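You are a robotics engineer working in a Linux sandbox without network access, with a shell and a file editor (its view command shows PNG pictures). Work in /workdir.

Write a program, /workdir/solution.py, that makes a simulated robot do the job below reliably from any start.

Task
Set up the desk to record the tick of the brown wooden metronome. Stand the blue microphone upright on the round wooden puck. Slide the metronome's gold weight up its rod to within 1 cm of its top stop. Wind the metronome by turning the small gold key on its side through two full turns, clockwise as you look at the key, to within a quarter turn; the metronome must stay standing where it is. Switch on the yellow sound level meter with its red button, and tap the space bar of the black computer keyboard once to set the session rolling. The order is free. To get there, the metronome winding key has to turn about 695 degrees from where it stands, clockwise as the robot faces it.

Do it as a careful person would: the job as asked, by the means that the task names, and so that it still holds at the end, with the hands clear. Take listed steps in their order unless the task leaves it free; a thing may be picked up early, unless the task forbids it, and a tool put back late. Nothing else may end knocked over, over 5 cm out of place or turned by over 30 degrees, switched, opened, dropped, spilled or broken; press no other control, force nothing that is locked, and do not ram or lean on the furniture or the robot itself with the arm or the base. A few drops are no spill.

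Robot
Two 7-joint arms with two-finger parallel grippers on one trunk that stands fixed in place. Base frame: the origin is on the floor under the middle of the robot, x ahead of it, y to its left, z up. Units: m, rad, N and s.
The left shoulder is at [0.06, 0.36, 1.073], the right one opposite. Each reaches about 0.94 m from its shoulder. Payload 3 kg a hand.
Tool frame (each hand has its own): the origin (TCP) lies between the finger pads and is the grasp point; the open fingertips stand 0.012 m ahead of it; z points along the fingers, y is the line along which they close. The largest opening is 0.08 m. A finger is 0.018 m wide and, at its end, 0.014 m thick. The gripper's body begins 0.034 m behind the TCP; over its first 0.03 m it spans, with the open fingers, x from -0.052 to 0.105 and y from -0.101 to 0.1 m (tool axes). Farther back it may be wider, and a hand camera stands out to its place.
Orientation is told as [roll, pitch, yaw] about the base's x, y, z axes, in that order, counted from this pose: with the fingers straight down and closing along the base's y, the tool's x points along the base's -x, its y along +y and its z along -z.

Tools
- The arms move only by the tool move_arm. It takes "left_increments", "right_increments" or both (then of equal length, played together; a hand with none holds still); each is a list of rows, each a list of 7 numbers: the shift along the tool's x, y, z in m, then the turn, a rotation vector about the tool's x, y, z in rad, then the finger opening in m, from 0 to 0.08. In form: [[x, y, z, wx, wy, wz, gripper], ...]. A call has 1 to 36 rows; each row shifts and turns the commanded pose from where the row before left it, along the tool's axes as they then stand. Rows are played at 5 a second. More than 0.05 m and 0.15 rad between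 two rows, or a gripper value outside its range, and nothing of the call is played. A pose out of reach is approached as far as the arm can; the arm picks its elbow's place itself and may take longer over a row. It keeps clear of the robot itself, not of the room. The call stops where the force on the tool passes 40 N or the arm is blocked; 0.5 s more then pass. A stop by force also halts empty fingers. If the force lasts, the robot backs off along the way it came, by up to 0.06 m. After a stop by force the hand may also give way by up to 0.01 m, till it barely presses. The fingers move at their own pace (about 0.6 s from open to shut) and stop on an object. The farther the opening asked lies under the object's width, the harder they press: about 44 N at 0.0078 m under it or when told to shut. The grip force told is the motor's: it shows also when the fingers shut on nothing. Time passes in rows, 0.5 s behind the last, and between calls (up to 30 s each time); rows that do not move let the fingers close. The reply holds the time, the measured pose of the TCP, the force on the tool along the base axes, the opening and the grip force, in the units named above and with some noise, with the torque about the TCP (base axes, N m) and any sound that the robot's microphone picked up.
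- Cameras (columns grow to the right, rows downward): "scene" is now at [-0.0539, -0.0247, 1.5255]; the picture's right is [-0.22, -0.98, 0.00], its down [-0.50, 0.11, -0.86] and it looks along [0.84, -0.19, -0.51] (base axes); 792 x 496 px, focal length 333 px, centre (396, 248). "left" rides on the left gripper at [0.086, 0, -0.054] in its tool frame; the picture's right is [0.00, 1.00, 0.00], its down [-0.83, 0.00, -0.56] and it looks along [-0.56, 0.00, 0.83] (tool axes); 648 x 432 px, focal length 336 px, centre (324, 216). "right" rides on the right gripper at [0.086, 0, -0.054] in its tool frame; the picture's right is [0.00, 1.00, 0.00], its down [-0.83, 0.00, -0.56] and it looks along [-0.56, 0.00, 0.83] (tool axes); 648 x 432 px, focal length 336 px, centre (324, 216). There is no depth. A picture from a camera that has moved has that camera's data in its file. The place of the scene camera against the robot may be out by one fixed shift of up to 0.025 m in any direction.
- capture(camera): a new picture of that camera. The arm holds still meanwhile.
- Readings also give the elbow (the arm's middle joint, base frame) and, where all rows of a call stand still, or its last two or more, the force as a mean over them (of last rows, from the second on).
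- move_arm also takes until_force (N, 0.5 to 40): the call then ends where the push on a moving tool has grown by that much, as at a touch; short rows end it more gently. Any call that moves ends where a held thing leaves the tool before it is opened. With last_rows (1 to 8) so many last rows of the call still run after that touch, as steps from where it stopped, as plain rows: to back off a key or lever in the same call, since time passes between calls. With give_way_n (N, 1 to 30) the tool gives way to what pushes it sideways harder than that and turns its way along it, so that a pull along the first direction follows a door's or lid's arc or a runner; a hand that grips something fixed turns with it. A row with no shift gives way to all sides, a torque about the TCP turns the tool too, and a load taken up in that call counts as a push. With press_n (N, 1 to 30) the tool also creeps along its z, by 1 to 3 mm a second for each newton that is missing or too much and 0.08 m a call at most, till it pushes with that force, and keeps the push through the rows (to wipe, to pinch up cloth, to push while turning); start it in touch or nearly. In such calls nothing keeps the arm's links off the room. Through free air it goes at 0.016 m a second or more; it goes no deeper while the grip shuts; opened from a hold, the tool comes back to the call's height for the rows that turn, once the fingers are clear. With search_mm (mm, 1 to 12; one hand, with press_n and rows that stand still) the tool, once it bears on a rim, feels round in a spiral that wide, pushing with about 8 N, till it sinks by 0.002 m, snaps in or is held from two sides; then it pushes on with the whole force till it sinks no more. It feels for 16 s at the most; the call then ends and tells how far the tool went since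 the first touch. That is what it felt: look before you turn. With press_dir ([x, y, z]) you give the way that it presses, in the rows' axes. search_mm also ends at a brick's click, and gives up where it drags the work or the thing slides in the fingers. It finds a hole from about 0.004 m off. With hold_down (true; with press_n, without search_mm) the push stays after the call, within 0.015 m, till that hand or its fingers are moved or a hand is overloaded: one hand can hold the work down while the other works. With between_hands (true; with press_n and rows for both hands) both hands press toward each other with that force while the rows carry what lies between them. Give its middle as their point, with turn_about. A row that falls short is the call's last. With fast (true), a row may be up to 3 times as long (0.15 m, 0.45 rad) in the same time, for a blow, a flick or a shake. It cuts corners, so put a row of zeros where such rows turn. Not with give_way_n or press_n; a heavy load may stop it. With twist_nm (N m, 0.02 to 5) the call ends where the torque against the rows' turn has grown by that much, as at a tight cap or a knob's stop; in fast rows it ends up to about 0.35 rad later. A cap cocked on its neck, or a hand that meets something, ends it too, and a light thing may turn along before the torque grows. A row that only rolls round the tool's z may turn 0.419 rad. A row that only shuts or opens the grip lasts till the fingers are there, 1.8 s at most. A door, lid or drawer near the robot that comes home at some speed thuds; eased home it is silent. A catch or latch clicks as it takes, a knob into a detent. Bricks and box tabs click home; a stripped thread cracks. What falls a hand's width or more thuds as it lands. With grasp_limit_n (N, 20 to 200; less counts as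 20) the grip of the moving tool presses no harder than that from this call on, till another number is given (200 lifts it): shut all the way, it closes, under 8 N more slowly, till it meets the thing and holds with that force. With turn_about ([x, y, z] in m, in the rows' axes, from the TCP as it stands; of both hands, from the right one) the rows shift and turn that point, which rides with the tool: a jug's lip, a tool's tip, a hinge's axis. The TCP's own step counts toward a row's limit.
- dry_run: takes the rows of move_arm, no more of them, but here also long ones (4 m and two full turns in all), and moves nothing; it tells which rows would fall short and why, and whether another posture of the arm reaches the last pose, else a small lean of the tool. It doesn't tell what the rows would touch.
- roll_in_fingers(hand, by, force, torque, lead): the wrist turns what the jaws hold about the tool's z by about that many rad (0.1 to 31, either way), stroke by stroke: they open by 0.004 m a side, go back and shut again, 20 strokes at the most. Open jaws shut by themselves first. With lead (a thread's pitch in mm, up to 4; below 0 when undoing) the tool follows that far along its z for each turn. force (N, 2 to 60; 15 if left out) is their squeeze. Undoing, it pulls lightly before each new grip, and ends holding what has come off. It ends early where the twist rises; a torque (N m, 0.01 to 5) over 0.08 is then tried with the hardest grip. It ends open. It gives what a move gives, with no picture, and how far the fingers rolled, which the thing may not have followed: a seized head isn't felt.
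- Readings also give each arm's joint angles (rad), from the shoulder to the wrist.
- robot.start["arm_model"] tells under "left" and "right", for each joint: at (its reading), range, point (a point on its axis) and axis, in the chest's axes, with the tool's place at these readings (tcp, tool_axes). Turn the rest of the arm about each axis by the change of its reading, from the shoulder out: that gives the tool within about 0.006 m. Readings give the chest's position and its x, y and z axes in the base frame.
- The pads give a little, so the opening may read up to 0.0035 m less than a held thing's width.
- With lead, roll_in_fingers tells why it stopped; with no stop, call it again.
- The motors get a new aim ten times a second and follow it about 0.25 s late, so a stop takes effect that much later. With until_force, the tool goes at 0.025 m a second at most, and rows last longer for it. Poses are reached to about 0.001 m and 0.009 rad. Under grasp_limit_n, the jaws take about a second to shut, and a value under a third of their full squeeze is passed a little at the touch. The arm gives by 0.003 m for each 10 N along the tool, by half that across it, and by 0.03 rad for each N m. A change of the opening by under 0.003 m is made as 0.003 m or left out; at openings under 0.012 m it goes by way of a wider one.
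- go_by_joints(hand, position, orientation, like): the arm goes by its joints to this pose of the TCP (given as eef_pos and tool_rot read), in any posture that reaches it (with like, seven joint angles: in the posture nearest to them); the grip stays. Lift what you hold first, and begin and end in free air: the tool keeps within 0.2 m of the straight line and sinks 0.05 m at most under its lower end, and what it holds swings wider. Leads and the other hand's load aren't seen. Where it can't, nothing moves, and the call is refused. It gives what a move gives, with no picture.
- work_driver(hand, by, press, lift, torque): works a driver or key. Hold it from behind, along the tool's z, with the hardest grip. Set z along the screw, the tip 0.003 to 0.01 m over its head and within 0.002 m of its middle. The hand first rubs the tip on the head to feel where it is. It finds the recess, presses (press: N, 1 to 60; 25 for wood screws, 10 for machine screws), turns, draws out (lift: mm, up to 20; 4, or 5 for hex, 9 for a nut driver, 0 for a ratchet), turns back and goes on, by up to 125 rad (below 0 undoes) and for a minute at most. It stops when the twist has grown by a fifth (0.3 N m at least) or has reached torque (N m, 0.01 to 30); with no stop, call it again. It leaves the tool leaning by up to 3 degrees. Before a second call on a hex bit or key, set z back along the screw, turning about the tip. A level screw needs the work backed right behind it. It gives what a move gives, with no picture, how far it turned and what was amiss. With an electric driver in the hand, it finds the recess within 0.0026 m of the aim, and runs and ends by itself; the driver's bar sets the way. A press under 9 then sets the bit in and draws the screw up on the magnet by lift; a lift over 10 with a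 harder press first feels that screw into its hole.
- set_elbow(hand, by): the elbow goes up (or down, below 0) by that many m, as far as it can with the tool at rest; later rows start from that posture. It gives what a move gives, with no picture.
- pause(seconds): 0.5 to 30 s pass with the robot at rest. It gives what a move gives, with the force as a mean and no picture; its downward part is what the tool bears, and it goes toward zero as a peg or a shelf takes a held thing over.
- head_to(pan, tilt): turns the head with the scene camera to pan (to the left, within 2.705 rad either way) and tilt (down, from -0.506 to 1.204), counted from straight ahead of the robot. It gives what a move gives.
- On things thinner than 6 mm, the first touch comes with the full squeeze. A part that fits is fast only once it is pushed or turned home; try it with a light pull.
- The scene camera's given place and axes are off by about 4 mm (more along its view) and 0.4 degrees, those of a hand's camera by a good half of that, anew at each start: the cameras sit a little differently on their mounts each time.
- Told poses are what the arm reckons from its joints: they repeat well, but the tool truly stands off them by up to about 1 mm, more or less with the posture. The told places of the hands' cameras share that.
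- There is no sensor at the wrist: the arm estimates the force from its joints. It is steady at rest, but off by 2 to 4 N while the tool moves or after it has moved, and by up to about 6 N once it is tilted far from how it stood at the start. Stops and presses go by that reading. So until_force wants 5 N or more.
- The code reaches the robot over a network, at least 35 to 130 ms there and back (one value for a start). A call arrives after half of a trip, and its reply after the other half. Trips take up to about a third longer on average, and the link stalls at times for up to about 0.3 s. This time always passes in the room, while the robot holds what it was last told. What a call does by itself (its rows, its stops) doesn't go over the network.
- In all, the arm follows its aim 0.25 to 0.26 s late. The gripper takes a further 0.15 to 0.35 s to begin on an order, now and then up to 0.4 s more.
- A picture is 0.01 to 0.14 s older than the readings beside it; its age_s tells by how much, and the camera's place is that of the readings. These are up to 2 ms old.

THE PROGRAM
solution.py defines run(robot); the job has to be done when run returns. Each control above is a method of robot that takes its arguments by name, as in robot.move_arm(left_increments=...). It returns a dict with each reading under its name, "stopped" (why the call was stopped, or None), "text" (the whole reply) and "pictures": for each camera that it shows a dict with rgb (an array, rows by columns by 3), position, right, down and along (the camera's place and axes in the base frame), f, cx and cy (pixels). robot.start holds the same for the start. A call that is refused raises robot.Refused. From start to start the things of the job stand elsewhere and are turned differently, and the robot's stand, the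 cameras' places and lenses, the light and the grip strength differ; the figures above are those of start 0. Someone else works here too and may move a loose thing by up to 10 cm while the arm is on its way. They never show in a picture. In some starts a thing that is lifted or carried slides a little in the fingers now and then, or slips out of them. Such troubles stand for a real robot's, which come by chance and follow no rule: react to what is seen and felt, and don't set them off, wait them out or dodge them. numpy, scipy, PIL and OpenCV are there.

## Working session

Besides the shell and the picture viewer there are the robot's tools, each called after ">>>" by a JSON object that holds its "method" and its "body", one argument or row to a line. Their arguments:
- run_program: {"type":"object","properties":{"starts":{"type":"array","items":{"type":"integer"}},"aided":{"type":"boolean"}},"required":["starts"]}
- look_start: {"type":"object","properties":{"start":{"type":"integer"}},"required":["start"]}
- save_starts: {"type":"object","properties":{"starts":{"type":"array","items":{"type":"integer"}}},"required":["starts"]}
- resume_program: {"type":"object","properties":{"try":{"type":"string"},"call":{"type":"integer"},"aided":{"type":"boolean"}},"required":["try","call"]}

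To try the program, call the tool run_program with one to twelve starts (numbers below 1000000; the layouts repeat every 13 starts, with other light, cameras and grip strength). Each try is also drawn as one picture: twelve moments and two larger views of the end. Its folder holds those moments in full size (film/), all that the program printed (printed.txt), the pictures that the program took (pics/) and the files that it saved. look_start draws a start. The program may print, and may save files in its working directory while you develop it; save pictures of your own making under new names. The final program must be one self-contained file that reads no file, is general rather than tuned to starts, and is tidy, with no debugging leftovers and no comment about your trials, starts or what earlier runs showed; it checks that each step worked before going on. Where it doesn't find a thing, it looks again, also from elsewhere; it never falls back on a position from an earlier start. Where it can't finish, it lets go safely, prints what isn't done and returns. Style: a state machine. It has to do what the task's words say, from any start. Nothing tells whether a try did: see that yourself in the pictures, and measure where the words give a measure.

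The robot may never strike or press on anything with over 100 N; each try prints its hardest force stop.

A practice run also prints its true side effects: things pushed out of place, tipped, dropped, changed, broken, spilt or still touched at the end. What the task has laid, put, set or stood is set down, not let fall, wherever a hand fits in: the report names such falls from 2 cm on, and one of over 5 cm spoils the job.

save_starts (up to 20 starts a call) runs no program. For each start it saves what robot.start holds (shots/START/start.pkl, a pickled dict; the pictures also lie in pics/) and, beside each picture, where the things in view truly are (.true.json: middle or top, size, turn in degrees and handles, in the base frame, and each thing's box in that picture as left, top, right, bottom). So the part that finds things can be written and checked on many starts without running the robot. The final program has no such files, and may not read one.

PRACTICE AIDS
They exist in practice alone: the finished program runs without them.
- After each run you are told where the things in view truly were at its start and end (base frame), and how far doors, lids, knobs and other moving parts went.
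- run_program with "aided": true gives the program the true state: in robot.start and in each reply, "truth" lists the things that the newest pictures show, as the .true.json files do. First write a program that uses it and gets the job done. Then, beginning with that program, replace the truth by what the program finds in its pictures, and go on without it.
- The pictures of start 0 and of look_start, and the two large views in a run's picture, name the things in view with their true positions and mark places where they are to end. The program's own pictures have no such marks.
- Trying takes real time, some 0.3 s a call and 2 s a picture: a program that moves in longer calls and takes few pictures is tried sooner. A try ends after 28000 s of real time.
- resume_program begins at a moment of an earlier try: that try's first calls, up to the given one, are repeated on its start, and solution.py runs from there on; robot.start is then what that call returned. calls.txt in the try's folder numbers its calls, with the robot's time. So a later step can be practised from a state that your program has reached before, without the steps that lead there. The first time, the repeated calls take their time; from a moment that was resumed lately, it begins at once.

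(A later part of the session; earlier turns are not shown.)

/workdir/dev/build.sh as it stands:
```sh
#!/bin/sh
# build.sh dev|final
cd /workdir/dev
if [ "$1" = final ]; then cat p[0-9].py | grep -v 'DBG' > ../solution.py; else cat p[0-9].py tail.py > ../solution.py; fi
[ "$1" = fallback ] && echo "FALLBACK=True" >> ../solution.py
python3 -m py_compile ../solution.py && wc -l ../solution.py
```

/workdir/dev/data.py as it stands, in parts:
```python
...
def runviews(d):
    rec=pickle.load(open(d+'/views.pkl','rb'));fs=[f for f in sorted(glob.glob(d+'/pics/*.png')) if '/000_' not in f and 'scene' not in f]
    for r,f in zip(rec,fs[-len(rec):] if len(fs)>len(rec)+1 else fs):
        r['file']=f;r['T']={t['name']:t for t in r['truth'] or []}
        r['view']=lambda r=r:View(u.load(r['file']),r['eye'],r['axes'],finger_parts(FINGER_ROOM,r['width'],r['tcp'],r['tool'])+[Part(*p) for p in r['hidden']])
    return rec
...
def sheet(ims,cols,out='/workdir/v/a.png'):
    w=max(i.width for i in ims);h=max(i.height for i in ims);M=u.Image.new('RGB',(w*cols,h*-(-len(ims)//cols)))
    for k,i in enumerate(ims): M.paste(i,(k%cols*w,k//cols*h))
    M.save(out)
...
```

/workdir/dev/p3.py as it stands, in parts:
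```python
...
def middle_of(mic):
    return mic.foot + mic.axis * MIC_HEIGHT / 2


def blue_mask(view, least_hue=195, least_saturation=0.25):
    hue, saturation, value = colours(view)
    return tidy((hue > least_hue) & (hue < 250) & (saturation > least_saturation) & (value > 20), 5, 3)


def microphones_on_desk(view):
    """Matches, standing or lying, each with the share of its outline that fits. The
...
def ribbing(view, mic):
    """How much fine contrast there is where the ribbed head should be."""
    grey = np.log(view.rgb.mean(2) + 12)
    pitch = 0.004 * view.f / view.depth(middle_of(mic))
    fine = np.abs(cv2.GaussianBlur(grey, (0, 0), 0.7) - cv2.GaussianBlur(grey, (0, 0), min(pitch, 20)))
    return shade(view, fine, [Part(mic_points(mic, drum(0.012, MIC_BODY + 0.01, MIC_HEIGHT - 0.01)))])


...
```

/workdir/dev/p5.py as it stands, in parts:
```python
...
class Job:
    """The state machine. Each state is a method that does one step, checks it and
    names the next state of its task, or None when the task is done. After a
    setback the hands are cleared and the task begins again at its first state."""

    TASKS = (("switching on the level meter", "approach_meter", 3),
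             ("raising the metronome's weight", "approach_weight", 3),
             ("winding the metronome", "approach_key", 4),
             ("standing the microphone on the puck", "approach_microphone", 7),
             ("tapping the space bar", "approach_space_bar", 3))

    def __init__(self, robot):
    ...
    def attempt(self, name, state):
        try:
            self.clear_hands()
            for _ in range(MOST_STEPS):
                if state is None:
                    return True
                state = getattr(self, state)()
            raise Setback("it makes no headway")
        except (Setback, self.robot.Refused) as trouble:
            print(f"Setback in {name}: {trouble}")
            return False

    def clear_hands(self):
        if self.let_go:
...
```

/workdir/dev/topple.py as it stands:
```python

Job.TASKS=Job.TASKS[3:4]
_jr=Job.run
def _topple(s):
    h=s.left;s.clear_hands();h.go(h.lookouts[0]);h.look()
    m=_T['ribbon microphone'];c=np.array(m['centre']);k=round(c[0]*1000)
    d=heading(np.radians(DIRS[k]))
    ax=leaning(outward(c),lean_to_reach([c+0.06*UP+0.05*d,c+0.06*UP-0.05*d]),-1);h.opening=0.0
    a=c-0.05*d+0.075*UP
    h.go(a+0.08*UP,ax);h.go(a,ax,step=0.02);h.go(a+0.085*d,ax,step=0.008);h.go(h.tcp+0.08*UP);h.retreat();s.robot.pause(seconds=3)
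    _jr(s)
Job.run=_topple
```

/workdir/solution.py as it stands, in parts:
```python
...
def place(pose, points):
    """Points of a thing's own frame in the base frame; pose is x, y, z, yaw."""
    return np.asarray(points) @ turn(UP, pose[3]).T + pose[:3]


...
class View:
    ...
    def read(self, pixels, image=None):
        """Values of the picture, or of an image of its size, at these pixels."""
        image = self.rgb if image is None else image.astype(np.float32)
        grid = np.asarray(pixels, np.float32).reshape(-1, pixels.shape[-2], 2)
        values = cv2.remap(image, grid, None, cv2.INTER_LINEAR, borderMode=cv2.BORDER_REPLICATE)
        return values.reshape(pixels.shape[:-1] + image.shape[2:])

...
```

>>> {"method": "run_program", "body": {
  "starts": [1,4,9,12],
  "aided": true
}}

```text
start 1: the program ran to its end; ended at 31 s after 19 calls; force stops 0; side effects: none; picture: runs/014_start1/film.png
truly, at the start (base frame, m): ribbon microphone middle [0.896, 0.307, 0.835], turned 137.0 degrees; record rest puck middle [0.898, 0.084, 0.77], turned 72.0 degrees; metronome weight middle [0.75, -0.23, 0.902], slid to 0.04 (shut 0.0, open 0.075); metronome winding key middle [0.679, -0.28, 0.79], turned to 25.0 degrees (shut 0.0, open 360.0); level meter power button middle [0.882, -0.09, 0.791], slid to -0.0 (shut 0.0, open 0.003); space bar middle [0.688, 0.18, 0.784], slid to -0.0 (shut 0.0, open 0.004); alt key middle [0.689, 0.25, 0.784], slid to -0.0 (shut 0.0, open 0.004); metronome rod middle [0.75, -0.23, 0.877], turned to 0.0 degrees (shut 0.0, open 22.0); system key middle [0.689, 0.274, 0.784], slid to -0.0 (shut 0.0, open 0.004); v key middle [0.707, 0.201, 0.784], slid to -0.0 (shut 0.0, open 0.004); c key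 middle [0.707, 0.22, 0.784], slid to -0.0 (shut 0.0, open 0.004); b key middle [0.706, 0.182, 0.784], slid to -0.0 (shut 0.0, open 0.004); x key middle [0.707, 0.238, 0.784], slid to -0.0 (shut 0.0, open 0.004); n key middle [0.706, 0.164, 0.784], slid to -0.0 (shut 0.0, open 0.004); z key middle [0.707, 0.257, 0.784], slid to -0.0 (shut 0.0, open 0.004); control key middle [0.689, 0.297, 0.784], slid to -0.0 (shut 0.0, open 0.004)
truly, at the end (base frame, m): ribbon microphone middle [0.896, 0.307, 0.835], turned 137.0 degrees; record rest puck middle [0.898, 0.084, 0.77], turned 72.0 degrees; metronome weight middle [0.75, -0.23, 0.902], slid to 0.04 (shut 0.0, open 0.075); metronome winding key middle [0.679, -0.28, 0.79], turned to 25.0 degrees (shut 0.0, open 360.0); level meter power button middle [0.882, -0.09, 0.791], slid to -0.0 (shut 0.0, open 0.003); space bar middle [0.688, 0.18, 0.784], slid to -0.0 (shut 0.0, open 0.004); metronome rod middle [0.75, -0.23, 0.877], turned to 0.0 degrees (shut 0.0, open 22.0); metronome middle [0.75, -0.269, 0.86], turned 180.0 degrees; keypad enter key middle [0.693, -0.103, 0.784], slid to -0.0 (shut 0.0, open 0.004); control key middle [0.689, 0.297, 0.784], slid to -0.0 (shut 0.0, open 0.004); keypad plus key middle [0.73, -0.103, 0.784], slid to -0.0 (shut 0.0, open 0.004); system key middle [0.689, 0.274, 0.784], slid to -0.0 (shut 0.0, open 0.004); keypad period key middle [0.684, -0.084, 0.784], slid to -0.0 (shut 0.0, open 0.004); keypad three key middle [0.703, -0.084, 0.784], slid to -0.0 (shut 0.0, open 0.004); alt key middle [0.689, 0.25, 0.784], slid to -0.0 (shut 0.0, open 0.004); keypad minus key middle [0.758, -0.104, 0.784], slid to -0.0 (shut 0.0, open 0.004)
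truly, parts that move: metronome weight slides from 0 (shut) to 75 (open) mm: 40 at the start, 40 to 40 on the way, 40 at the end; metronome winding key turns from 0 (shut) to 360 (open) degrees: 25 at the start, 25 to 25 on the way, 25 at the end; level meter power button slides from 0 (shut) to 3 (open) mm: -0 at the start, -0 to -0 on the way, -0 at the end; space bar slides from 0 (shut) to 4 (open) mm: -0 at the start, -0 to -0 on the way, -0 at the end; alt key slides from 0 (shut) to 4 (open) mm: -0 at the start, -0 to -0 on the way, -0 at the end; metronome rod turns from 0 (shut) to 22 (open) degrees: 0 at the start, 0 to 0 on the way, 0 at the end; system key slides from 0 (shut) to 4 (open) mm: -0 at the start, -0 to -0 on the way, -0 at the end; v key slides from 0 (shut) to 4 (open) mm: -0 at the start, -0 to -0 on the way, -0 at the end

start 4: the program ran to its end; ended at 34 s after 19 calls; force stops 0; side effects: none; picture: runs/014_start4/film.png
truly, at the start (base frame, m): ribbon microphone middle [0.793, 0.218, 0.835], turned -168.0 degrees; record rest puck middle [0.77, 0.08, 0.77], turned -90.0 degrees; metronome weight middle [0.65, -0.23, 0.902], slid to 0.04 (shut 0.0, open 0.075); metronome winding key middle [0.579, -0.28, 0.79], turned to 25.0 degrees (shut 0.0, open 360.0); level meter power button middle [0.782, -0.09, 0.791], slid to -0.0 (shut 0.0, open 0.003); space bar middle [0.588, 0.18, 0.784], slid to -0.0 (shut 0.0, open 0.004); metronome rod middle [0.65, -0.23, 0.877], turned to 0.0 degrees (shut 0.0, open 22.0); eight key middle [0.662, 0.149, 0.784], slid to -0.0 (shut 0.0, open 0.004); nine key middle [0.662, 0.13, 0.784], slid to -0.0 (shut 0.0, open 0.004); f seven key middle [0.687, 0.139, 0.784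], slid to -0.0 (shut 0.0, open 0.004); f six key middle [0.687, 0.158, 0.784], slid to -0.0 (shut 0.0, open 0.004); seven key middle [0.662, 0.168, 0.784], slid to -0.0 (shut 0.0, open 0.004); f eight key middle [0.686, 0.121, 0.784], slid to -0.0 (shut 0.0, open 0.004); i key middle [0.643, 0.14, 0.784], slid to -0.0 (shut 0.0, open 0.004); u key middle [0.643, 0.159, 0.784], slid to -0.0 (shut 0.0, open 0.004); zero key middle [0.662, 0.112, 0.784], slid to -0.0 (shut 0.0, open 0.004)
truly, at the end (base frame, m): ribbon microphone middle [0.793, 0.218, 0.835], turned -168.0 degrees; record rest puck middle [0.77, 0.08, 0.77], turned -90.0 degrees; metronome weight middle [0.65, -0.23, 0.902], slid to 0.04 (shut 0.0, open 0.075); metronome winding key middle [0.579, -0.28, 0.79], turned to 25.0 degrees (shut 0.0, open 360.0); level meter power button middle [0.782, -0.09, 0.791], slid to -0.0 (shut 0.0, open 0.003); space bar middle [0.588, 0.18, 0.784], slid to -0.0 (shut 0.0, open 0.004); metronome rod middle [0.65, -0.23, 0.877], turned to 0.0 degrees (shut 0.0, open 22.0); metronome middle [0.65, -0.269, 0.86], turned 180.0 degrees; control key middle [0.589, 0.297, 0.784], slid to -0.0 (shut 0.0, open 0.004); system key middle [0.589, 0.274, 0.784], slid to -0.0 (shut 0.0, open 0.004); shift key middle [0.608, 0.288, 0.784], slid to -0.0 (shut 0.0, open 0.004); alt key middle [0.589, 0.25, 0.784], slid to -0.0 (shut 0.0, open 0.004); caps key middle [0.627, 0.292, 0.784], slid to -0.0 (shut 0.0, open 0.004); z key middle [0.607, 0.257, 0.784], slid to -0.0 (shut 0.0, open 0.004); a key middle [0.626, 0.266, 0.784], slid to -0.0 (shut 0.0, open 0.004); tab key middle [0.645, 0.294, 0.784], slid to -0.0 (shut 0.0, open 0.004)
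truly, parts that move: metronome weight slides from 0 (shut) to 75 (open) mm: 40 at the start, 40 to 40 on the way, 40 at the end; metronome winding key turns from 0 (shut) to 360 (open) degrees: 25 at the start, 25 to 25 on the way, 25 at the end; level meter power button slides from 0 (shut) to 3 (open) mm: -0 at the start, -0 to -0 on the way, -0 at the end; space bar slides from 0 (shut) to 4 (open) mm: -0 at the start, -0 to -0 on the way, -0 at the end; metronome rod turns from 0 (shut) to 22 (open) degrees: 0 at the start, 0 to 0 on the way, 0 at the end; eight key slides from 0 (shut) to 4 (open) mm: -0 at the start, -0 to -0 on the way, -0 at the end; nine key slides from 0 (shut) to 4 (open) mm: -0 at the start, -0 to -0 on the way, -0 at the end; f seven key slides from 0 (shut) to 4 (open) mm: -0 at the start, -0 to -0 on the way, -0 at the end

start 9: the program ran to its end; ended at 34 s after 19 calls; force stops 0; side effects: none; picture: runs/014_start9/film.png
truly, at the start (base frame, m): ribbon microphone middle [0.8, 0.211, 0.835], turned -93.0 degrees; record rest puck middle [0.82, 0.03, 0.77], turned -90.0 degrees; metronome weight middle [0.7, -0.28, 0.902], slid to 0.04 (shut 0.0, open 0.075); metronome winding key middle [0.629, -0.33, 0.79], turned to 25.0 degrees (shut 0.0, open 360.0); level meter power button middle [0.832, -0.14, 0.791], slid to -0.0 (shut 0.0, open 0.003); space bar middle [0.638, 0.13, 0.784], slid to -0.0 (shut 0.0, open 0.004); alt key middle [0.639, 0.201, 0.784], slid to -0.0 (shut 0.0, open 0.004); b key middle [0.656, 0.133, 0.784], slid to -0.0 (shut 0.0, open 0.004); v key middle [0.657, 0.151, 0.784], slid to -0.0 (shut 0.0, open 0.004); n key middle [0.656, 0.114, 0.784], slid to -0.0 (shut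 0.0, open 0.004); c key middle [0.657, 0.17, 0.784], slid to -0.0 (shut 0.0, open 0.004); right alt key middle [0.637, 0.06, 0.784], slid to -0.0 (shut 0.0, open 0.004); m key middle [0.656, 0.095, 0.784], slid to -0.0 (shut 0.0, open 0.004); x key middle [0.657, 0.189, 0.784], slid to -0.0 (shut 0.0, open 0.004); system key middle [0.639, 0.224, 0.784], slid to -0.0 (shut 0.0, open 0.004); comma key middle [0.656, 0.076, 0.784], slid to -0.0 (shut 0.0, open 0.004)
truly, at the end (base frame, m): ribbon microphone middle [0.8, 0.211, 0.835], turned -93.0 degrees; record rest puck middle [0.82, 0.03, 0.77], turned -90.0 degrees; metronome weight middle [0.7, -0.28, 0.902], slid to 0.04 (shut 0.0, open 0.075); metronome winding key middle [0.629, -0.33, 0.79], turned to 25.0 degrees (shut 0.0, open 360.0); level meter power button middle [0.832, -0.14, 0.791], slid to -0.0 (shut 0.0, open 0.003); space bar middle [0.638, 0.13, 0.784], slid to -0.0 (shut 0.0, open 0.004); metronome rod middle [0.7, -0.28, 0.877], turned to 0.0 degrees (shut 0.0, open 22.0); metronome middle [0.7, -0.319, 0.86], turned 180.0 degrees; keypad enter key middle [0.643, -0.152, 0.784], slid to -0.0 (shut 0.0, open 0.004); keypad plus key middle [0.68, -0.153, 0.784], slid to -0.0 (shut 0.0, open 0.004); keypad minus key middle [0.708, -0.153, 0.784], slid to -0.0 (shut 0.0, open 0.004); keypad three key middle [0.653, -0.134, 0.784], slid to -0.0 (shut 0.0, open 0.004); keypad six key middle [0.671, -0.134, 0.784], slid to -0.0 (shut 0.0, open 0.004); keypad period key middle [0.634, -0.134, 0.784], slid to -0.0 (shut 0.0, open 0.004); keypad nine key middle [0.69, -0.134, 0.784], slid to -0.0 (shut 0.0, open 0.004); keypad star key middle [0.709, -0.135, 0.784], slid to -0.0 (shut 0.0, open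 0.004)
truly, parts that move: metronome weight slides from 0 (shut) to 75 (open) mm: 40 at the start, 40 to 40 on the way, 40 at the end; metronome winding key turns from 0 (shut) to 360 (open) degrees: 25 at the start, 25 to 25 on the way, 25 at the end; level meter power button slides from 0 (shut) to 3 (open) mm: -0 at the start, -0 to -0 on the way, -0 at the end; space bar slides from 0 (shut) to 4 (open) mm: -0 at the start, -0 to -0 on the way, -0 at the end; alt key slides from 0 (shut) to 4 (open) mm: -0 at the start, -0 to -0 on the way, -0 at the end; b key slides from 0 (shut) to 4 (open) mm: -0 at the start, -0 to -0 on the way, -0 at the end; v key slides from 0 (shut) to 4 (open) mm: -0 at the start, -0 to -0 on the way, -0 at the end; n key slides from 0 (shut) to 4 (open) mm: -0 at the start, -0 to -0 on the way, -0 at the end

start 12: the program ran to its end; ended at 33 s after 19 calls; force stops 0; side effects: none; picture: runs/014_start12/film.png
truly, at the start (base frame, m): ribbon microphone middle [0.844, 0.287, 0.835], turned 146.0 degrees; record rest puck middle [0.82, 0.03, 0.77], turned -90.0 degrees; metronome weight middle [0.7, -0.28, 0.902], slid to 0.04 (shut 0.0, open 0.075); metronome winding key middle [0.629, -0.33, 0.79], turned to 25.0 degrees (shut 0.0, open 360.0); level meter power button middle [0.832, -0.14, 0.791], slid to -0.0 (shut 0.0, open 0.003); space bar middle [0.638, 0.13, 0.784], slid to -0.0 (shut 0.0, open 0.004); metronome rod middle [0.7, -0.28, 0.877], turned to 0.0 degrees (shut 0.0, open 22.0); metronome middle [0.7, -0.319, 0.86], turned 180.0 degrees; right alt key middle [0.637, 0.06, 0.784], slid to -0.0 (shut 0.0, open 0.004); b key middle [0.656, 0.133, 0.784], slid to -0.0 (shut 0.0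, open 0.004); n key middle [0.656, 0.114, 0.784], slid to -0.0 (shut 0.0, open 0.004); v key middle [0.657, 0.151, 0.784], slid to -0.0 (shut 0.0, open 0.004); m key middle [0.656, 0.095, 0.784], slid to -0.0 (shut 0.0, open 0.004); alt key middle [0.639, 0.201, 0.784], slid to -0.0 (shut 0.0, open 0.004); c key middle [0.657, 0.17, 0.784], slid to -0.0 (shut 0.0, open 0.004); comma key middle [0.656, 0.076, 0.784], slid to -0.0 (shut 0.0, open 0.004)
truly, at the end (base frame, m): ribbon microphone middle [0.844, 0.287, 0.835], turned 146.0 degrees; record rest puck middle [0.82, 0.03, 0.77], turned -90.0 degrees; metronome weight middle [0.7, -0.28, 0.902], slid to 0.04 (shut 0.0, open 0.075); metronome winding key middle [0.629, -0.33, 0.79], turned to 25.0 degrees (shut 0.0, open 360.0); level meter power button middle [0.832, -0.14, 0.791], slid to -0.0 (shut 0.0, open 0.003); space bar middle [0.638, 0.13, 0.784], slid to -0.0 (shut 0.0, open 0.004); metronome rod middle [0.7, -0.28, 0.877], turned to 0.0 degrees (shut 0.0, open 22.0); metronome middle [0.7, -0.319, 0.86], turned 180.0 degrees; keypad plus key middle [0.68, -0.153, 0.784], slid to -0.0 (shut 0.0, open 0.004); keypad enter key middle [0.643, -0.152, 0.784], slid to -0.0 (shut 0.0, open 0.004); keypad minus key middle [0.708, -0.153, 0.784], slid to -0.0 (shut 0.0, open 0.004); keypad six key middle [0.671, -0.134, 0.784], slid to -0.0 (shut 0.0, open 0.004); keypad three key middle [0.653, -0.134, 0.784], slid to -0.0 (shut 0.0, open 0.004); keypad nine key middle [0.69, -0.134, 0.784], slid to -0.0 (shut 0.0, open 0.004); keypad period key middle [0.634, -0.134, 0.784], slid to -0.0 (shut 0.0, open 0.004); keypad star key middle [0.709, -0.135, 0.784], slid to -0.0 (shut 0.0, open 0.004)
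truly, parts that move: metronome weight slides from 0 (shut) to 75 (open) mm: 40 at the start, 40 to 40 on the way, 40 at the end; metronome winding key turns from 0 (shut) to 360 (open) degrees: 25 at the start, 25 to 25 on the way, 25 at the end; level meter power button slides from 0 (shut) to 3 (open) mm: -0 at the start, -0 to -0 on the way, -0 at the end; space bar slides from 0 (shut) to 4 (open) mm: -0 at the start, -0 to -0 on the way, -0 at the end; metronome rod turns from 0 (shut) to 22 (open) degrees: 0 at the start, 0 to 0 on the way, 0 at the end; right alt key slides from 0 (shut) to 4 (open) mm: -0 at the start, -0 to -0 on the way, -0 at the end; b key slides from 0 (shut) to 4 (open) mm: -0 at the start, -0 to -0 on the way, -0 at the end; n key slides from 0 (shut) to 4 (open) mm: -0 at the start, -0 to -0 on the way, -0 at the end
```

```bash
cd /workdir/runs; for s in 1 4 9 12; do echo == $s; grep -E "LOOK|ERR" 014_start$s/log.txt | sed -E 's/\[\(.*//; s/ +/ /g' | tr '\n' ' ' | sed 's/LOOK/\nLOOK/g; s/ERR find_//g'; echo; done; grep -h "FIND find_keyboard\|FIND find_puck" 014_start*/log.txt | sed -E "s/\[.*\{/{/; s/'change.*//" | tr -d '\n' | sed 's/   FIND find_/ /g' | cut -c1-2500
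```

```text
== 1
 
LOOK 0 left 0.78   keyboard [-1.2 0. 0. -4.9]   puck [-2.2 -1. 0. ]   microphone [-0.7 -2.1 0.5 0. 0. 0. ]   
LOOK 1 left 0.78   keyboard [-2.6 0. 0. -2.3]   puck [-3.1 -0.3 0. ]   microphone [-1.4 -1.7 0.5 0. 0. 0. ]   
LOOK 2 left 0.78   keyboard [-0.3 0. 0. -3.3]   puck [-1.4 -1.6 0. ]   microphone [-0.1 -1.7 0.5 0. 0. 0. ]   
LOOK 3 left 0.78   keyboard [-2.1 2. 0. -4. ]   puck [-3. -0.5 0. ]   microphone [-1.9 -1.8 0.5 0. 0. 0. ]   
LOOK 4 right 0.85   meter [-1.7 0.8 0.1 2.4]   metronome [-0.4 2.3 0. 25.4]   puck [-1.4 2.1 0. ]   
LOOK 5 right 0.85   meter [-2.6 1. 0.2 3.8]   metronome [ -0.5 2. 0. -25.4]   puck [-1. 1.9 0. ]   
LOOK 6 right 0.85   meter [-4.4 1. 0.3 50.3]   metronome [-0.8 2.2 0. 29.7]   puck [-1.6 2.2 0. ]   
LOOK 7 right 0.85   meter [-1.9 0.6 0.2 5. ]   metronome [ 0.3 2.5 0. 14. ]   puck [-1. 1.6 0. ]  
== 4
 
LOOK 0 left 0.97   keyboard [0.6 2. 0. 1. ]   puck [-0.4 2.3 0. ]   microphone [-0.8 1.2 0.5 0. 0. 0. ]   
LOOK 1 left 0.97   keyboard [0.5 2. 0. 3.7]   puck [0.1 3. 0. ]   microphone [-0.6 1.6 0.5 0. 0. 0. ]   
LOOK 2 left 0.97   keyboard [1.8 2. 0. 2.3]   puck [0.8 0.9 0. ]   microphone [0.4 0.5 0.5 0. 0. 0. ]   
LOOK 3 left 0.97   keyboard [1.5 2. 0. 0.9]   puck [0.6 3.4 0. ]   microphone [-0.7 1.7 0.5 0. 0. 0. ]   
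LOOK 4 right 0.85   meter [-1.2 -3.8 0.1 0.4]   metronome [ 0.1 0.3 0. -3.5]   puck [-0.8 -4. 0. ]   
LOOK 5 right 0.85   meter [-2. -3.7 0.1 1.5]   metronome [ -0.9 -0.7 0. -11.6]   puck [-0.6 -3.9 0. ]   
LOOK 6 right 0.85   meter [-2.6 -5. -0. -3.1]   metronome [-0.5 -0.1 0. 4.5]   puck [-1.7 -5.4 0. ]   
LOOK 7 right 0.85   meter [-0.9 -3.2 0.1 -1. ]   metronome None BAD  puck [ 0.2 -3.2 0. ]  
== 9
 
LOOK 0 left 0.77   keyboard [ 1. 0. 0. -0.1]   puck [ 1. -0.1 0. ]   microphone [ 1.5 -0. 0.5 0. 0. 0. ]   
LOOK 1 left 0.8   keyboard [1.2 2. 0. 3.4]   puck [2.2 0.3 0. ]   microphone [ 2. -0.3 0.5 0. 0. 0. ]   
LOOK 2 left 0.8   keyboard [1.2 0. 0. 0.7]   puck [ 0.9 -0.2 0. ]   microphone [ 0.8 -0.5 0.5 0. 0. 0. ]   
LOOK 3 left 0.8   keyboard [1.4 2. 0. 1.2]   puck [1.5 0.4 0. ]   microphone [ 1.7 -0.7 0.5 0. 0. 0. ]   
LOOK 4 right 0.81   meter [-0.8 -1. 0.1 1.3]   metronome [ 0.5 1.9 0. -8.2]   puck [-0.3 -0.7 0. ]   
LOOK 5 right 0.81   meter [-0.4 -0.3 0.1 1. ]   metronome [1.2 1.7 0. 0.8]   puck [ 0.4 -0.1 0. ]   
LOOK 6 right 0.81   meter [-0.1 -0.9 0.1 -0.2]   metronome [1.7 2.3 0. 6.9]   puck [0.4 0. 0. ]   
LOOK 7 right 0.81   meter [-0.8 -0.2 0.1 -1.5]   metronome [ 0.4 2. 0. -4.7]   puck [ 0. -0. 0.]  
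== 12
 
LOOK 0 left 0.76   keyboard [-1.5 2. 0. 0.2]   puck [-2.1 1.5 0. ]   microphone [-2.4 0.1 0.5 0. 0. 0. ]   
LOOK 1 left 0.8   keyboard [-2.8 2. 0. 2.3]   puck [-3. 2.1 0. ]   microphone [-3.2 0.1 0.5 0. 0. 0. ]   
LOOK 2 left 0.8   keyboard [-1.1 0. 0. 2. ]   puck [-1.9 0.1 0. ]   microphone [-2.4 -1.5 0.5 0. 0. 0. ]   
LOOK 3 left 0.8   keyboard [-1.2 2. 0. 0.7]   puck [-1.7 2.8 0. ]   microphone [-2.2 0.4 0.5 0. 0. 0. ]   
LOOK 4 right 0.79   meter [-2.6 -2. 0.1 2.8]   metronome [ -1.2 0.9 0. -11.1]   puck [-2.2 -2.2 0. ]   
LOOK 5 right 0.79   meter [-1.1 -1.5 0. -0.7]   metronome [-0.8 1.2 0. -3.6]   puck [-1.5 -1.6 0. ]   
LOOK 6 right 0.79   meter [-2.7 -3.2 0.1 1.7]   metronome [-0.9 1. 0. 1.2]   puck [-2.3 -3.2 0. ]   
LOOK 7 right 0.79   meter [-1.7 -1.7 -0. 0.9]   metronome [-0.5 1.1 0. -2.6]   puck [-1. -1.8 0. ]  
 keyboard {'score': 0.82,  puck {'score': 0.958, 'share': 1.0} 0.0 keyboard {'score': 0.906,  puck {'score': 0.709, 'share': 1.0} 0.0 keyboard {'score': 0.795,  puck {'score': 0.963, 'share': 1.0} 0.0 keyboard {'score': 0.768,  puck {'score': 0.968, 'share': 1.0} 0.0 puck {'score': 0.724, 'share': 1.0} 0.0 puck {'score': 0.898, 'share': 1.0} 0.0 puck {'score': 0.882, 'share': 1.0} 0.0 puck {'score': 0.91, 'share': 1.0} 0.0 keyboard {'score': 0.835,  puck {'score': 0.966, 'share': 1.0} 0.0 keyboard {'score': 0.806,  puck {'score': 0.96, 'share': 1.0} 0.0 keyboard {'score': 0.649,  puck {'score': 0.937, 'share': 1.0} 0.0 keyboard {'score': 0.478,  puck {'score': 0.968, 'share': 1.0} 0.0 puck {'score': 0.898, 'share': 1.0} 0.0 puck {'score': 0.91, 'share': 1.0} 0.0 puck {'score': 0.86, 'share': 1.0} 0.0 puck {'score': 0.909, 'share': 1.0} 0.0 keyboard {'score': 0.818,  puck {'score': 0.775, 'share': 1.0} 0.0 keyboard {'score': 0.937,  puck {'score':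 0.809, 'share': 1.0} 0.0 keyboard {'score': 0.675,  puck {'score': 0.63, 'share': 1.0} 0.0 keyboard {'score': 0.572,  puck {'score': 0.85, 'share': 0.989} 0.0 puck {'score': 0.927, 'share': 1.0} 0.0 puck {'score': 0.921, 'share': 1.0} 0.0 puck {'score': 0.896, 'share': 1.0} 0.0 puck {'score': 0.875, 'share': 1.0} 0.0 keyboard {'score': 0.863,  puck {'score': 0.982, 'share': 1.0} 0.0 keyboard {'score': 0.805,  puck {'score': 0.985, 'share': 1.0} 0.0 keyboard {'score': 0.716,  puck {'score': 0.97, 'share': 1.0} 0.0 keyboard {'score': 0.517,  puck {'score': 0.986, 'share': 1.0} 0.0 puck {'score': 0.949, 'share': 1.0} 0.0 puck {'score': 0.95, 'share': 1.0} 0.0 puck {'score': 0.951, 'share': 1.0} 0.0 puck {'score': 0.956, 'share': 1.0} 0.0
```

```bash
cd /workdir/dev && python3 - <<'E'
def sub(f,old,new):
    s=open(f).read();assert s.count(old)==1,(f,old,s.count(old));open(f,'w').write(s.replace(old,new))
sub('p5.py','''            print(f"Setback in {name}: {trouble}")
''','''            print(f"Setback in {name}: {trouble}")
            for hand in (self.left, self.right):
                hand.lookouts = np.roll(hand.lookouts, -1, axis=0)
''')
sub('p5.py','''setback the hands are cleared and the task begins again at its first state."""''','''setback the hands are cleared and the task begins again at its first state,
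    with a look from another place."""''')
E
./build.sh dev; cat topple.py >> ../solution.py; echo "DIRS={775:60,790:170,793:95,740:10,837:-70}" >> ../solution.py
```

```text
1312 ../solution.py
```

>>> {"method": "run_program", "body": {
  "starts": [7,2,4],
  "aided": true
}}

```text
start 7: the program ran to its end; ended at 227 s after 132 calls; force stops 0; side effects: none; picture: runs/015_start7/film.png
truly, at the start (base frame, m): ribbon microphone middle [0.79, 0.388, 0.835], turned 78.0 degrees; record rest puck middle [0.77, 0.08, 0.77], turned -90.0 degrees; metronome weight middle [0.65, -0.23, 0.902], slid to 0.04 (shut 0.0, open 0.075); metronome winding key middle [0.579, -0.28, 0.79], turned to 25.0 degrees (shut 0.0, open 360.0); level meter power button middle [0.782, -0.09, 0.791], slid to -0.0 (shut 0.0, open 0.003); space bar middle [0.588, 0.18, 0.784], slid to -0.0 (shut 0.0, open 0.004); metronome rod middle [0.65, -0.23, 0.877], turned to 0.0 degrees (shut 0.0, open 22.0); six key middle [0.663, 0.186, 0.784], slid to -0.0 (shut 0.0, open 0.004); seven key middle [0.662, 0.168, 0.784], slid to -0.0 (shut 0.0, open 0.004); five key middle [0.663, 0.205, 0.784], slid to -0.0 (shut 0.0, open 0.004); y key middle [0.644, 0.177, 0.784], slid to -0.0 (shut 0.0, open 0.004); t key middle [0.644, 0.196, 0.784], slid to -0.0 (shut 0.0, open 0.004); f five key middle [0.687, 0.177, 0.784], slid to -0.0 (shut 0.0, open 0.004); f four key middle [0.688, 0.205, 0.784], slid to -0.0 (shut 0.0, open 0.004); u key middle [0.643, 0.159, 0.784], slid to -0.0 (shut 0.0, open 0.004); f six key middle [0.687, 0.158, 0.784], slid to -0.0 (shut 0.0, open 0.004)
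truly, at the end (base frame, m): ribbon microphone middle [0.768, 0.081, 0.856], turned -118.0 degrees; record rest puck middle [0.77, 0.08, 0.77], turned -90.0 degrees; metronome weight middle [0.65, -0.23, 0.902], slid to 0.04 (shut 0.0, open 0.075); metronome winding key middle [0.579, -0.28, 0.79], turned to 25.0 degrees (shut 0.0, open 360.0); level meter power button middle [0.782, -0.09, 0.791], slid to -0.0 (shut 0.0, open 0.003); space bar middle [0.588, 0.18, 0.784], slid to -0.0 (shut 0.0, open 0.004); metronome rod middle [0.65, -0.23, 0.877], turned to 0.0 degrees (shut 0.0, open 22.0); metronome middle [0.65, -0.269, 0.86], turned 180.0 degrees; control key middle [0.589, 0.297, 0.784], slid to -0.0 (shut 0.0, open 0.004); system key middle [0.589, 0.274, 0.784], slid to -0.0 (shut 0.0, open 0.004); shift key middle [0.608, 0.288, 0.784], slid to -0.0 (shut 0.0, open 0.004); alt key middle [0.589, 0.25, 0.784], slid to -0.0 (shut 0.0, open 0.004); caps key middle [0.627, 0.292, 0.784], slid to -0.0 (shut 0.0, open 0.004); z key middle [0.607, 0.257, 0.784], slid to -0.0 (shut 0.0, open 0.004); a key middle [0.626, 0.266, 0.784], slid to -0.0 (shut 0.0, open 0.004); tab key middle [0.645, 0.294, 0.784], slid to -0.0 (shut 0.0, open 0.004)
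truly, parts that move: metronome weight slides from 0 (shut) to 75 (open) mm: 40 at the start, 40 to 40 on the way, 40 at the end; metronome winding key turns from 0 (shut) to 360 (open) degrees: 25 at the start, 25 to 25 on the way, 25 at the end; level meter power button slides from 0 (shut) to 3 (open) mm: -0 at the start, -0 to -0 on the way, -0 at the end; space bar slides from 0 (shut) to 4 (open) mm: -0 at the start, -0 to -0 on the way, -0 at the end; metronome rod turns from 0 (shut) to 22 (open) degrees: 0 at the start, 0 to 0 on the way, 0 at the end; six key slides from 0 (shut) to 4 (open) mm: -0 at the start, -0 to -0 on the way, -0 at the end; seven key slides from 0 (shut) to 4 (open) mm: -0 at the start, -0 to -0 on the way, -0 at the end; five key slides from 0 (shut) to 4 (open) mm: -0 at the start, -0 to -0 on the way, -0 at the end
Setback in standing the microphone on the puck: the microphone is out of sight
Setback in standing the microphone on the puck: the microphone is out of sight
Setback in standing the microphone on the puck: the microphone is out of sight
Setback in standing the microphone on the puck: the microphone is out of sight
Setback in standing the microphone on the puck: the microphone is out of sight
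Setback in standing the microphone on the puck: the microphone is out of sight
The desk is set up.

start 2: the program ran to its end; ended at 140 s after 72 calls; force stops 0; side effects: none; picture: runs/015_start2/film.png
truly, at the start (base frame, m): ribbon microphone middle [0.74, 0.408, 0.835], turned 83.0 degrees; record rest puck middle [0.87, 0.08, 0.77], turned -90.0 degrees; metronome weight middle [0.75, -0.23, 0.902], slid to 0.04 (shut 0.0, open 0.075); metronome winding key middle [0.679, -0.28, 0.79], turned to 25.0 degrees (shut 0.0, open 360.0); level meter power button middle [0.882, -0.09, 0.791], slid to -0.0 (shut 0.0, open 0.003); space bar middle [0.688, 0.18, 0.784], slid to -0.0 (shut 0.0, open 0.004); v key middle [0.707, 0.201, 0.784], slid to -0.0 (shut 0.0, open 0.004); b key middle [0.706, 0.183, 0.784], slid to -0.0 (shut 0.0, open 0.004); alt key middle [0.689, 0.251, 0.784], slid to -0.0 (shut 0.0, open 0.004); c key middle [0.707, 0.22, 0.784], slid to -0.0 (shut 0.0, open 0.004); n key middle [0.706, 0.164, 0.784], slid to -0.0 (shut 0.0, open 0.004); x key middle [0.707, 0.239, 0.784], slid to -0.0 (shut 0.0, open 0.004); m key middle [0.706, 0.145, 0.784], slid to -0.0 (shut 0.0, open 0.004); g key middle [0.725, 0.192, 0.784], slid to -0.0 (shut 0.0, open 0.004); f key middle [0.725, 0.21, 0.784], slid to -0.0 (shut 0.0, open 0.004); h key middle [0.725, 0.173, 0.784], slid to -0.0 (shut 0.0, open 0.004)
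truly, at the end (base frame, m): ribbon microphone middle [0.869, 0.08, 0.855], turned 54.0 degrees; record rest puck middle [0.87, 0.08, 0.77], turned -90.0 degrees; metronome weight middle [0.75, -0.23, 0.902], slid to 0.04 (shut 0.0, open 0.075); metronome winding key middle [0.679, -0.28, 0.79], turned to 25.0 degrees (shut 0.0, open 360.0); level meter power button middle [0.882, -0.09, 0.791], slid to -0.0 (shut 0.0, open 0.003); space bar middle [0.688, 0.18, 0.784], slid to -0.0 (shut 0.0, open 0.004); metronome rod middle [0.75, -0.23, 0.877], turned to 0.0 degrees (shut 0.0, open 22.0); control key middle [0.689, 0.297, 0.784], slid to -0.0 (shut 0.0, open 0.004); system key middle [0.689, 0.274, 0.784], slid to -0.0 (shut 0.0, open 0.004); alt key middle [0.689, 0.251, 0.784], slid to -0.0 (shut 0.0, open 0.004); shift key middle [0.708, 0.288, 0.784], slid to -0.0 (shut 0.0, open 0.004); z key middle [0.707, 0.257, 0.784], slid to -0.0 (shut 0.0, open 0.004); metronome middle [0.75, -0.269, 0.86], turned 180.0 degrees; x key middle [0.707, 0.239, 0.784], slid to -0.0 (shut 0.0, open 0.004); caps key middle [0.727, 0.292, 0.784], slid to -0.0 (shut 0.0, open 0.004); a key middle [0.726, 0.266, 0.784], slid to -0.0 (shut 0.0, open 0.004)
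truly, parts that move: metronome weight slides from 0 (shut) to 75 (open) mm: 40 at the start, 40 to 40 on the way, 40 at the end; metronome winding key turns from 0 (shut) to 360 (open) degrees: 25 at the start, 25 to 25 on the way, 25 at the end; level meter power button slides from 0 (shut) to 3 (open) mm: -0 at the start, -0 to -0 on the way, -0 at the end; space bar slides from 0 (shut) to 4 (open) mm: -0 at the start, -0 to -0 on the way, -0 at the end; v key slides from 0 (shut) to 4 (open) mm: -0 at the start, -0 to -0 on the way, -0 at the end; b key slides from 0 (shut) to 4 (open) mm: -0 at the start, -0 to -0 on the way, -0 at the end; alt key slides from 0 (shut) to 4 (open) mm: -0 at the start, -0 to -0 on the way, -0 at the end; c key slides from 0 (shut) to 4 (open) mm: -0 at the start, -0 to -0 on the way, -0 at the end
Setback in standing the microphone on the puck: the microphone is out of sight
The desk is set up.

start 4: the program ran to its end; ended at 119 s after 56 calls; force stops 0; side effects: none; picture: runs/015_start4/film.png
truly, at the start (base frame, m): ribbon microphone middle [0.793, 0.218, 0.835], turned -168.0 degrees; record rest puck middle [0.77, 0.08, 0.77], turned -90.0 degrees; metronome weight middle [0.65, -0.23, 0.902], slid to 0.04 (shut 0.0, open 0.075); metronome winding key middle [0.579, -0.28, 0.79], turned to 25.0 degrees (shut 0.0, open 360.0); level meter power button middle [0.782, -0.09, 0.791], slid to -0.0 (shut 0.0, open 0.003); space bar middle [0.588, 0.18, 0.784], slid to -0.0 (shut 0.0, open 0.004); metronome rod middle [0.65, -0.23, 0.877], turned to 0.0 degrees (shut 0.0, open 22.0); eight key middle [0.662, 0.149, 0.784], slid to -0.0 (shut 0.0, open 0.004); nine key middle [0.662, 0.13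, 0.784], slid to -0.0 (shut 0.0, open 0.004); f seven key middle [0.687, 0.139, 0.784], slid to -0.0 (shut 0.0, open 0.004); f six key middle [0.687, 0.158, 0.784], slid to -0.0 (shut 0.0, open 0.004); seven key middle [0.662, 0.168, 0.784], slid to -0.0 (shut 0.0, open 0.004); f eight key middle [0.686, 0.121, 0.784], slid to -0.0 (shut 0.0, open 0.004); i key middle [0.643, 0.14, 0.784], slid to -0.0 (shut 0.0, open 0.004); u key middle [0.643, 0.159, 0.784], slid to -0.0 (shut 0.0, open 0.004); zero key middle [0.662, 0.112, 0.784], slid to -0.0 (shut 0.0, open 0.004)
truly, at the end (base frame, m): ribbon microphone middle [0.768, 0.079, 0.855], turned 82.0 degrees; record rest puck middle [0.77, 0.08, 0.77], turned -90.0 degrees; metronome weight middle [0.65, -0.23, 0.902], slid to 0.04 (shut 0.0, open 0.075); metronome winding key middle [0.579, -0.28, 0.79], turned to 25.0 degrees (shut 0.0, open 360.0); level meter power button middle [0.782, -0.09, 0.791], slid to -0.0 (shut 0.0, open 0.003); space bar middle [0.588, 0.18, 0.784], slid to -0.0 (shut 0.0, open 0.004); metronome rod middle [0.65, -0.23, 0.877], turned to 0.0 degrees (shut 0.0, open 22.0); metronome middle [0.65, -0.269, 0.86], turned 180.0 degrees; control key middle [0.589, 0.297, 0.784], slid to -0.0 (shut 0.0, open 0.004); system key middle [0.589, 0.274, 0.784], slid to -0.0 (shut 0.0, open 0.004); shift key middle [0.608, 0.288, 0.784], slid to -0.0 (shut 0.0, open 0.004); alt key middle [0.589, 0.25, 0.784], slid to -0.0 (shut 0.0, open 0.004); caps key middle [0.627, 0.292, 0.784], slid to -0.0 (shut 0.0, open 0.004); z key middle [0.607, 0.257, 0.784], slid to -0.0 (shut 0.0, open 0.004); a key middle [0.626, 0.266, 0.784], slid to -0.0 (shut 0.0, open 0.004); tab key middle [0.645, 0.294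, 0.784], slid to -0.0 (shut 0.0, open 0.004)
truly, parts that move: metronome weight slides from 0 (shut) to 75 (open) mm: 40 at the start, 40 to 40 on the way, 40 at the end; metronome winding key turns from 0 (shut) to 360 (open) degrees: 25 at the start, 25 to 25 on the way, 25 at the end; level meter power button slides from 0 (shut) to 3 (open) mm: -0 at the start, -0 to -0 on the way, -0 at the end; space bar slides from 0 (shut) to 4 (open) mm: -0 at the start, -0 to -0 on the way, -0 at the end; metronome rod turns from 0 (shut) to 22 (open) degrees: 0 at the start, 0 to 0 on the way, 0 at the end; eight key slides from 0 (shut) to 4 (open) mm: -0 at the start, -0 to -0 on the way, -0 at the end; nine key slides from 0 (shut) to 4 (open) mm: -0 at the start, -0 to -0 on the way, -0 at the end; f seven key slides from 0 (shut) to 4 (open) mm: -0 at the start, -0 to -0 on the way, -0 at the end
The desk is set up.
```

```bash
cd /workdir/dev && cat > t24.py <<'E'
from data import *
import sys
ims=[]
for d in sys.argv[1:]:
  rec=runviews('/workdir/runs/'+d)
  for i,r in enumerate(rec):
    for n,a,res in r['finds']:
        if n=='find_microphone' and res is None:
            v=r['view']();t=r['T'].get('ribbon microphone')
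            print(d,i,r['state'],t and (t['centre'],t['yaw'],t['tilt']),[(np.round(middle_of(m),3),round(s,2),round(ribbing(v,m),2)) for m,s in microphones_on_desk(v)][:3])
            im=np.uint8(v.rgb);m=blue_mask(v);im[m]=(im[m]*0.7+np.array([76,0,0])).astype(np.uint8);ims.append(u.Image.fromarray(im).resize((486,324)))
sheet(ims[:9],3)
E
python3 t24.py 015_start7 015_start2
```

```text
015_start7 5 fetch_microphone ([0.693, 0.394, 0.781], 86.0, 90) []
015_start7 10 fetch_microphone ([0.693, 0.394, 0.781], 86.0, 90) []
015_start7 15 fetch_microphone ([0.693, 0.394, 0.781], 86.0, 90) []
015_start7 20 fetch_microphone ([0.693, 0.394, 0.781], 86.0, 90) []
015_start7 25 fetch_microphone ([0.693, 0.394, 0.781], 86.0, 90) []
015_start7 30 fetch_microphone ([0.693, 0.394, 0.781], 86.0, 90) []
015_start7 48 approach_microphone ([0.768, 0.081, 0.856], -118.0, 0) []
015_start2 7 raise_microphone ([0.753, 0.485, 0.781], -1.0, 90) [(array([0.755, 0.561, 0.781]), np.float64(0.65), 0.0), (array([0.755, 0.562, 0.781]), np.float64(0.67), 0.0)]
015_start2 23 approach_microphone ([0.869, 0.08, 0.855], 54.0, 0) [(array([0.881, 0.835, 0.781]), np.float64(0.55), 0.01), (array([0.894, 0.045, 0.781]), np.float64(0.57), 0.04)]
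```

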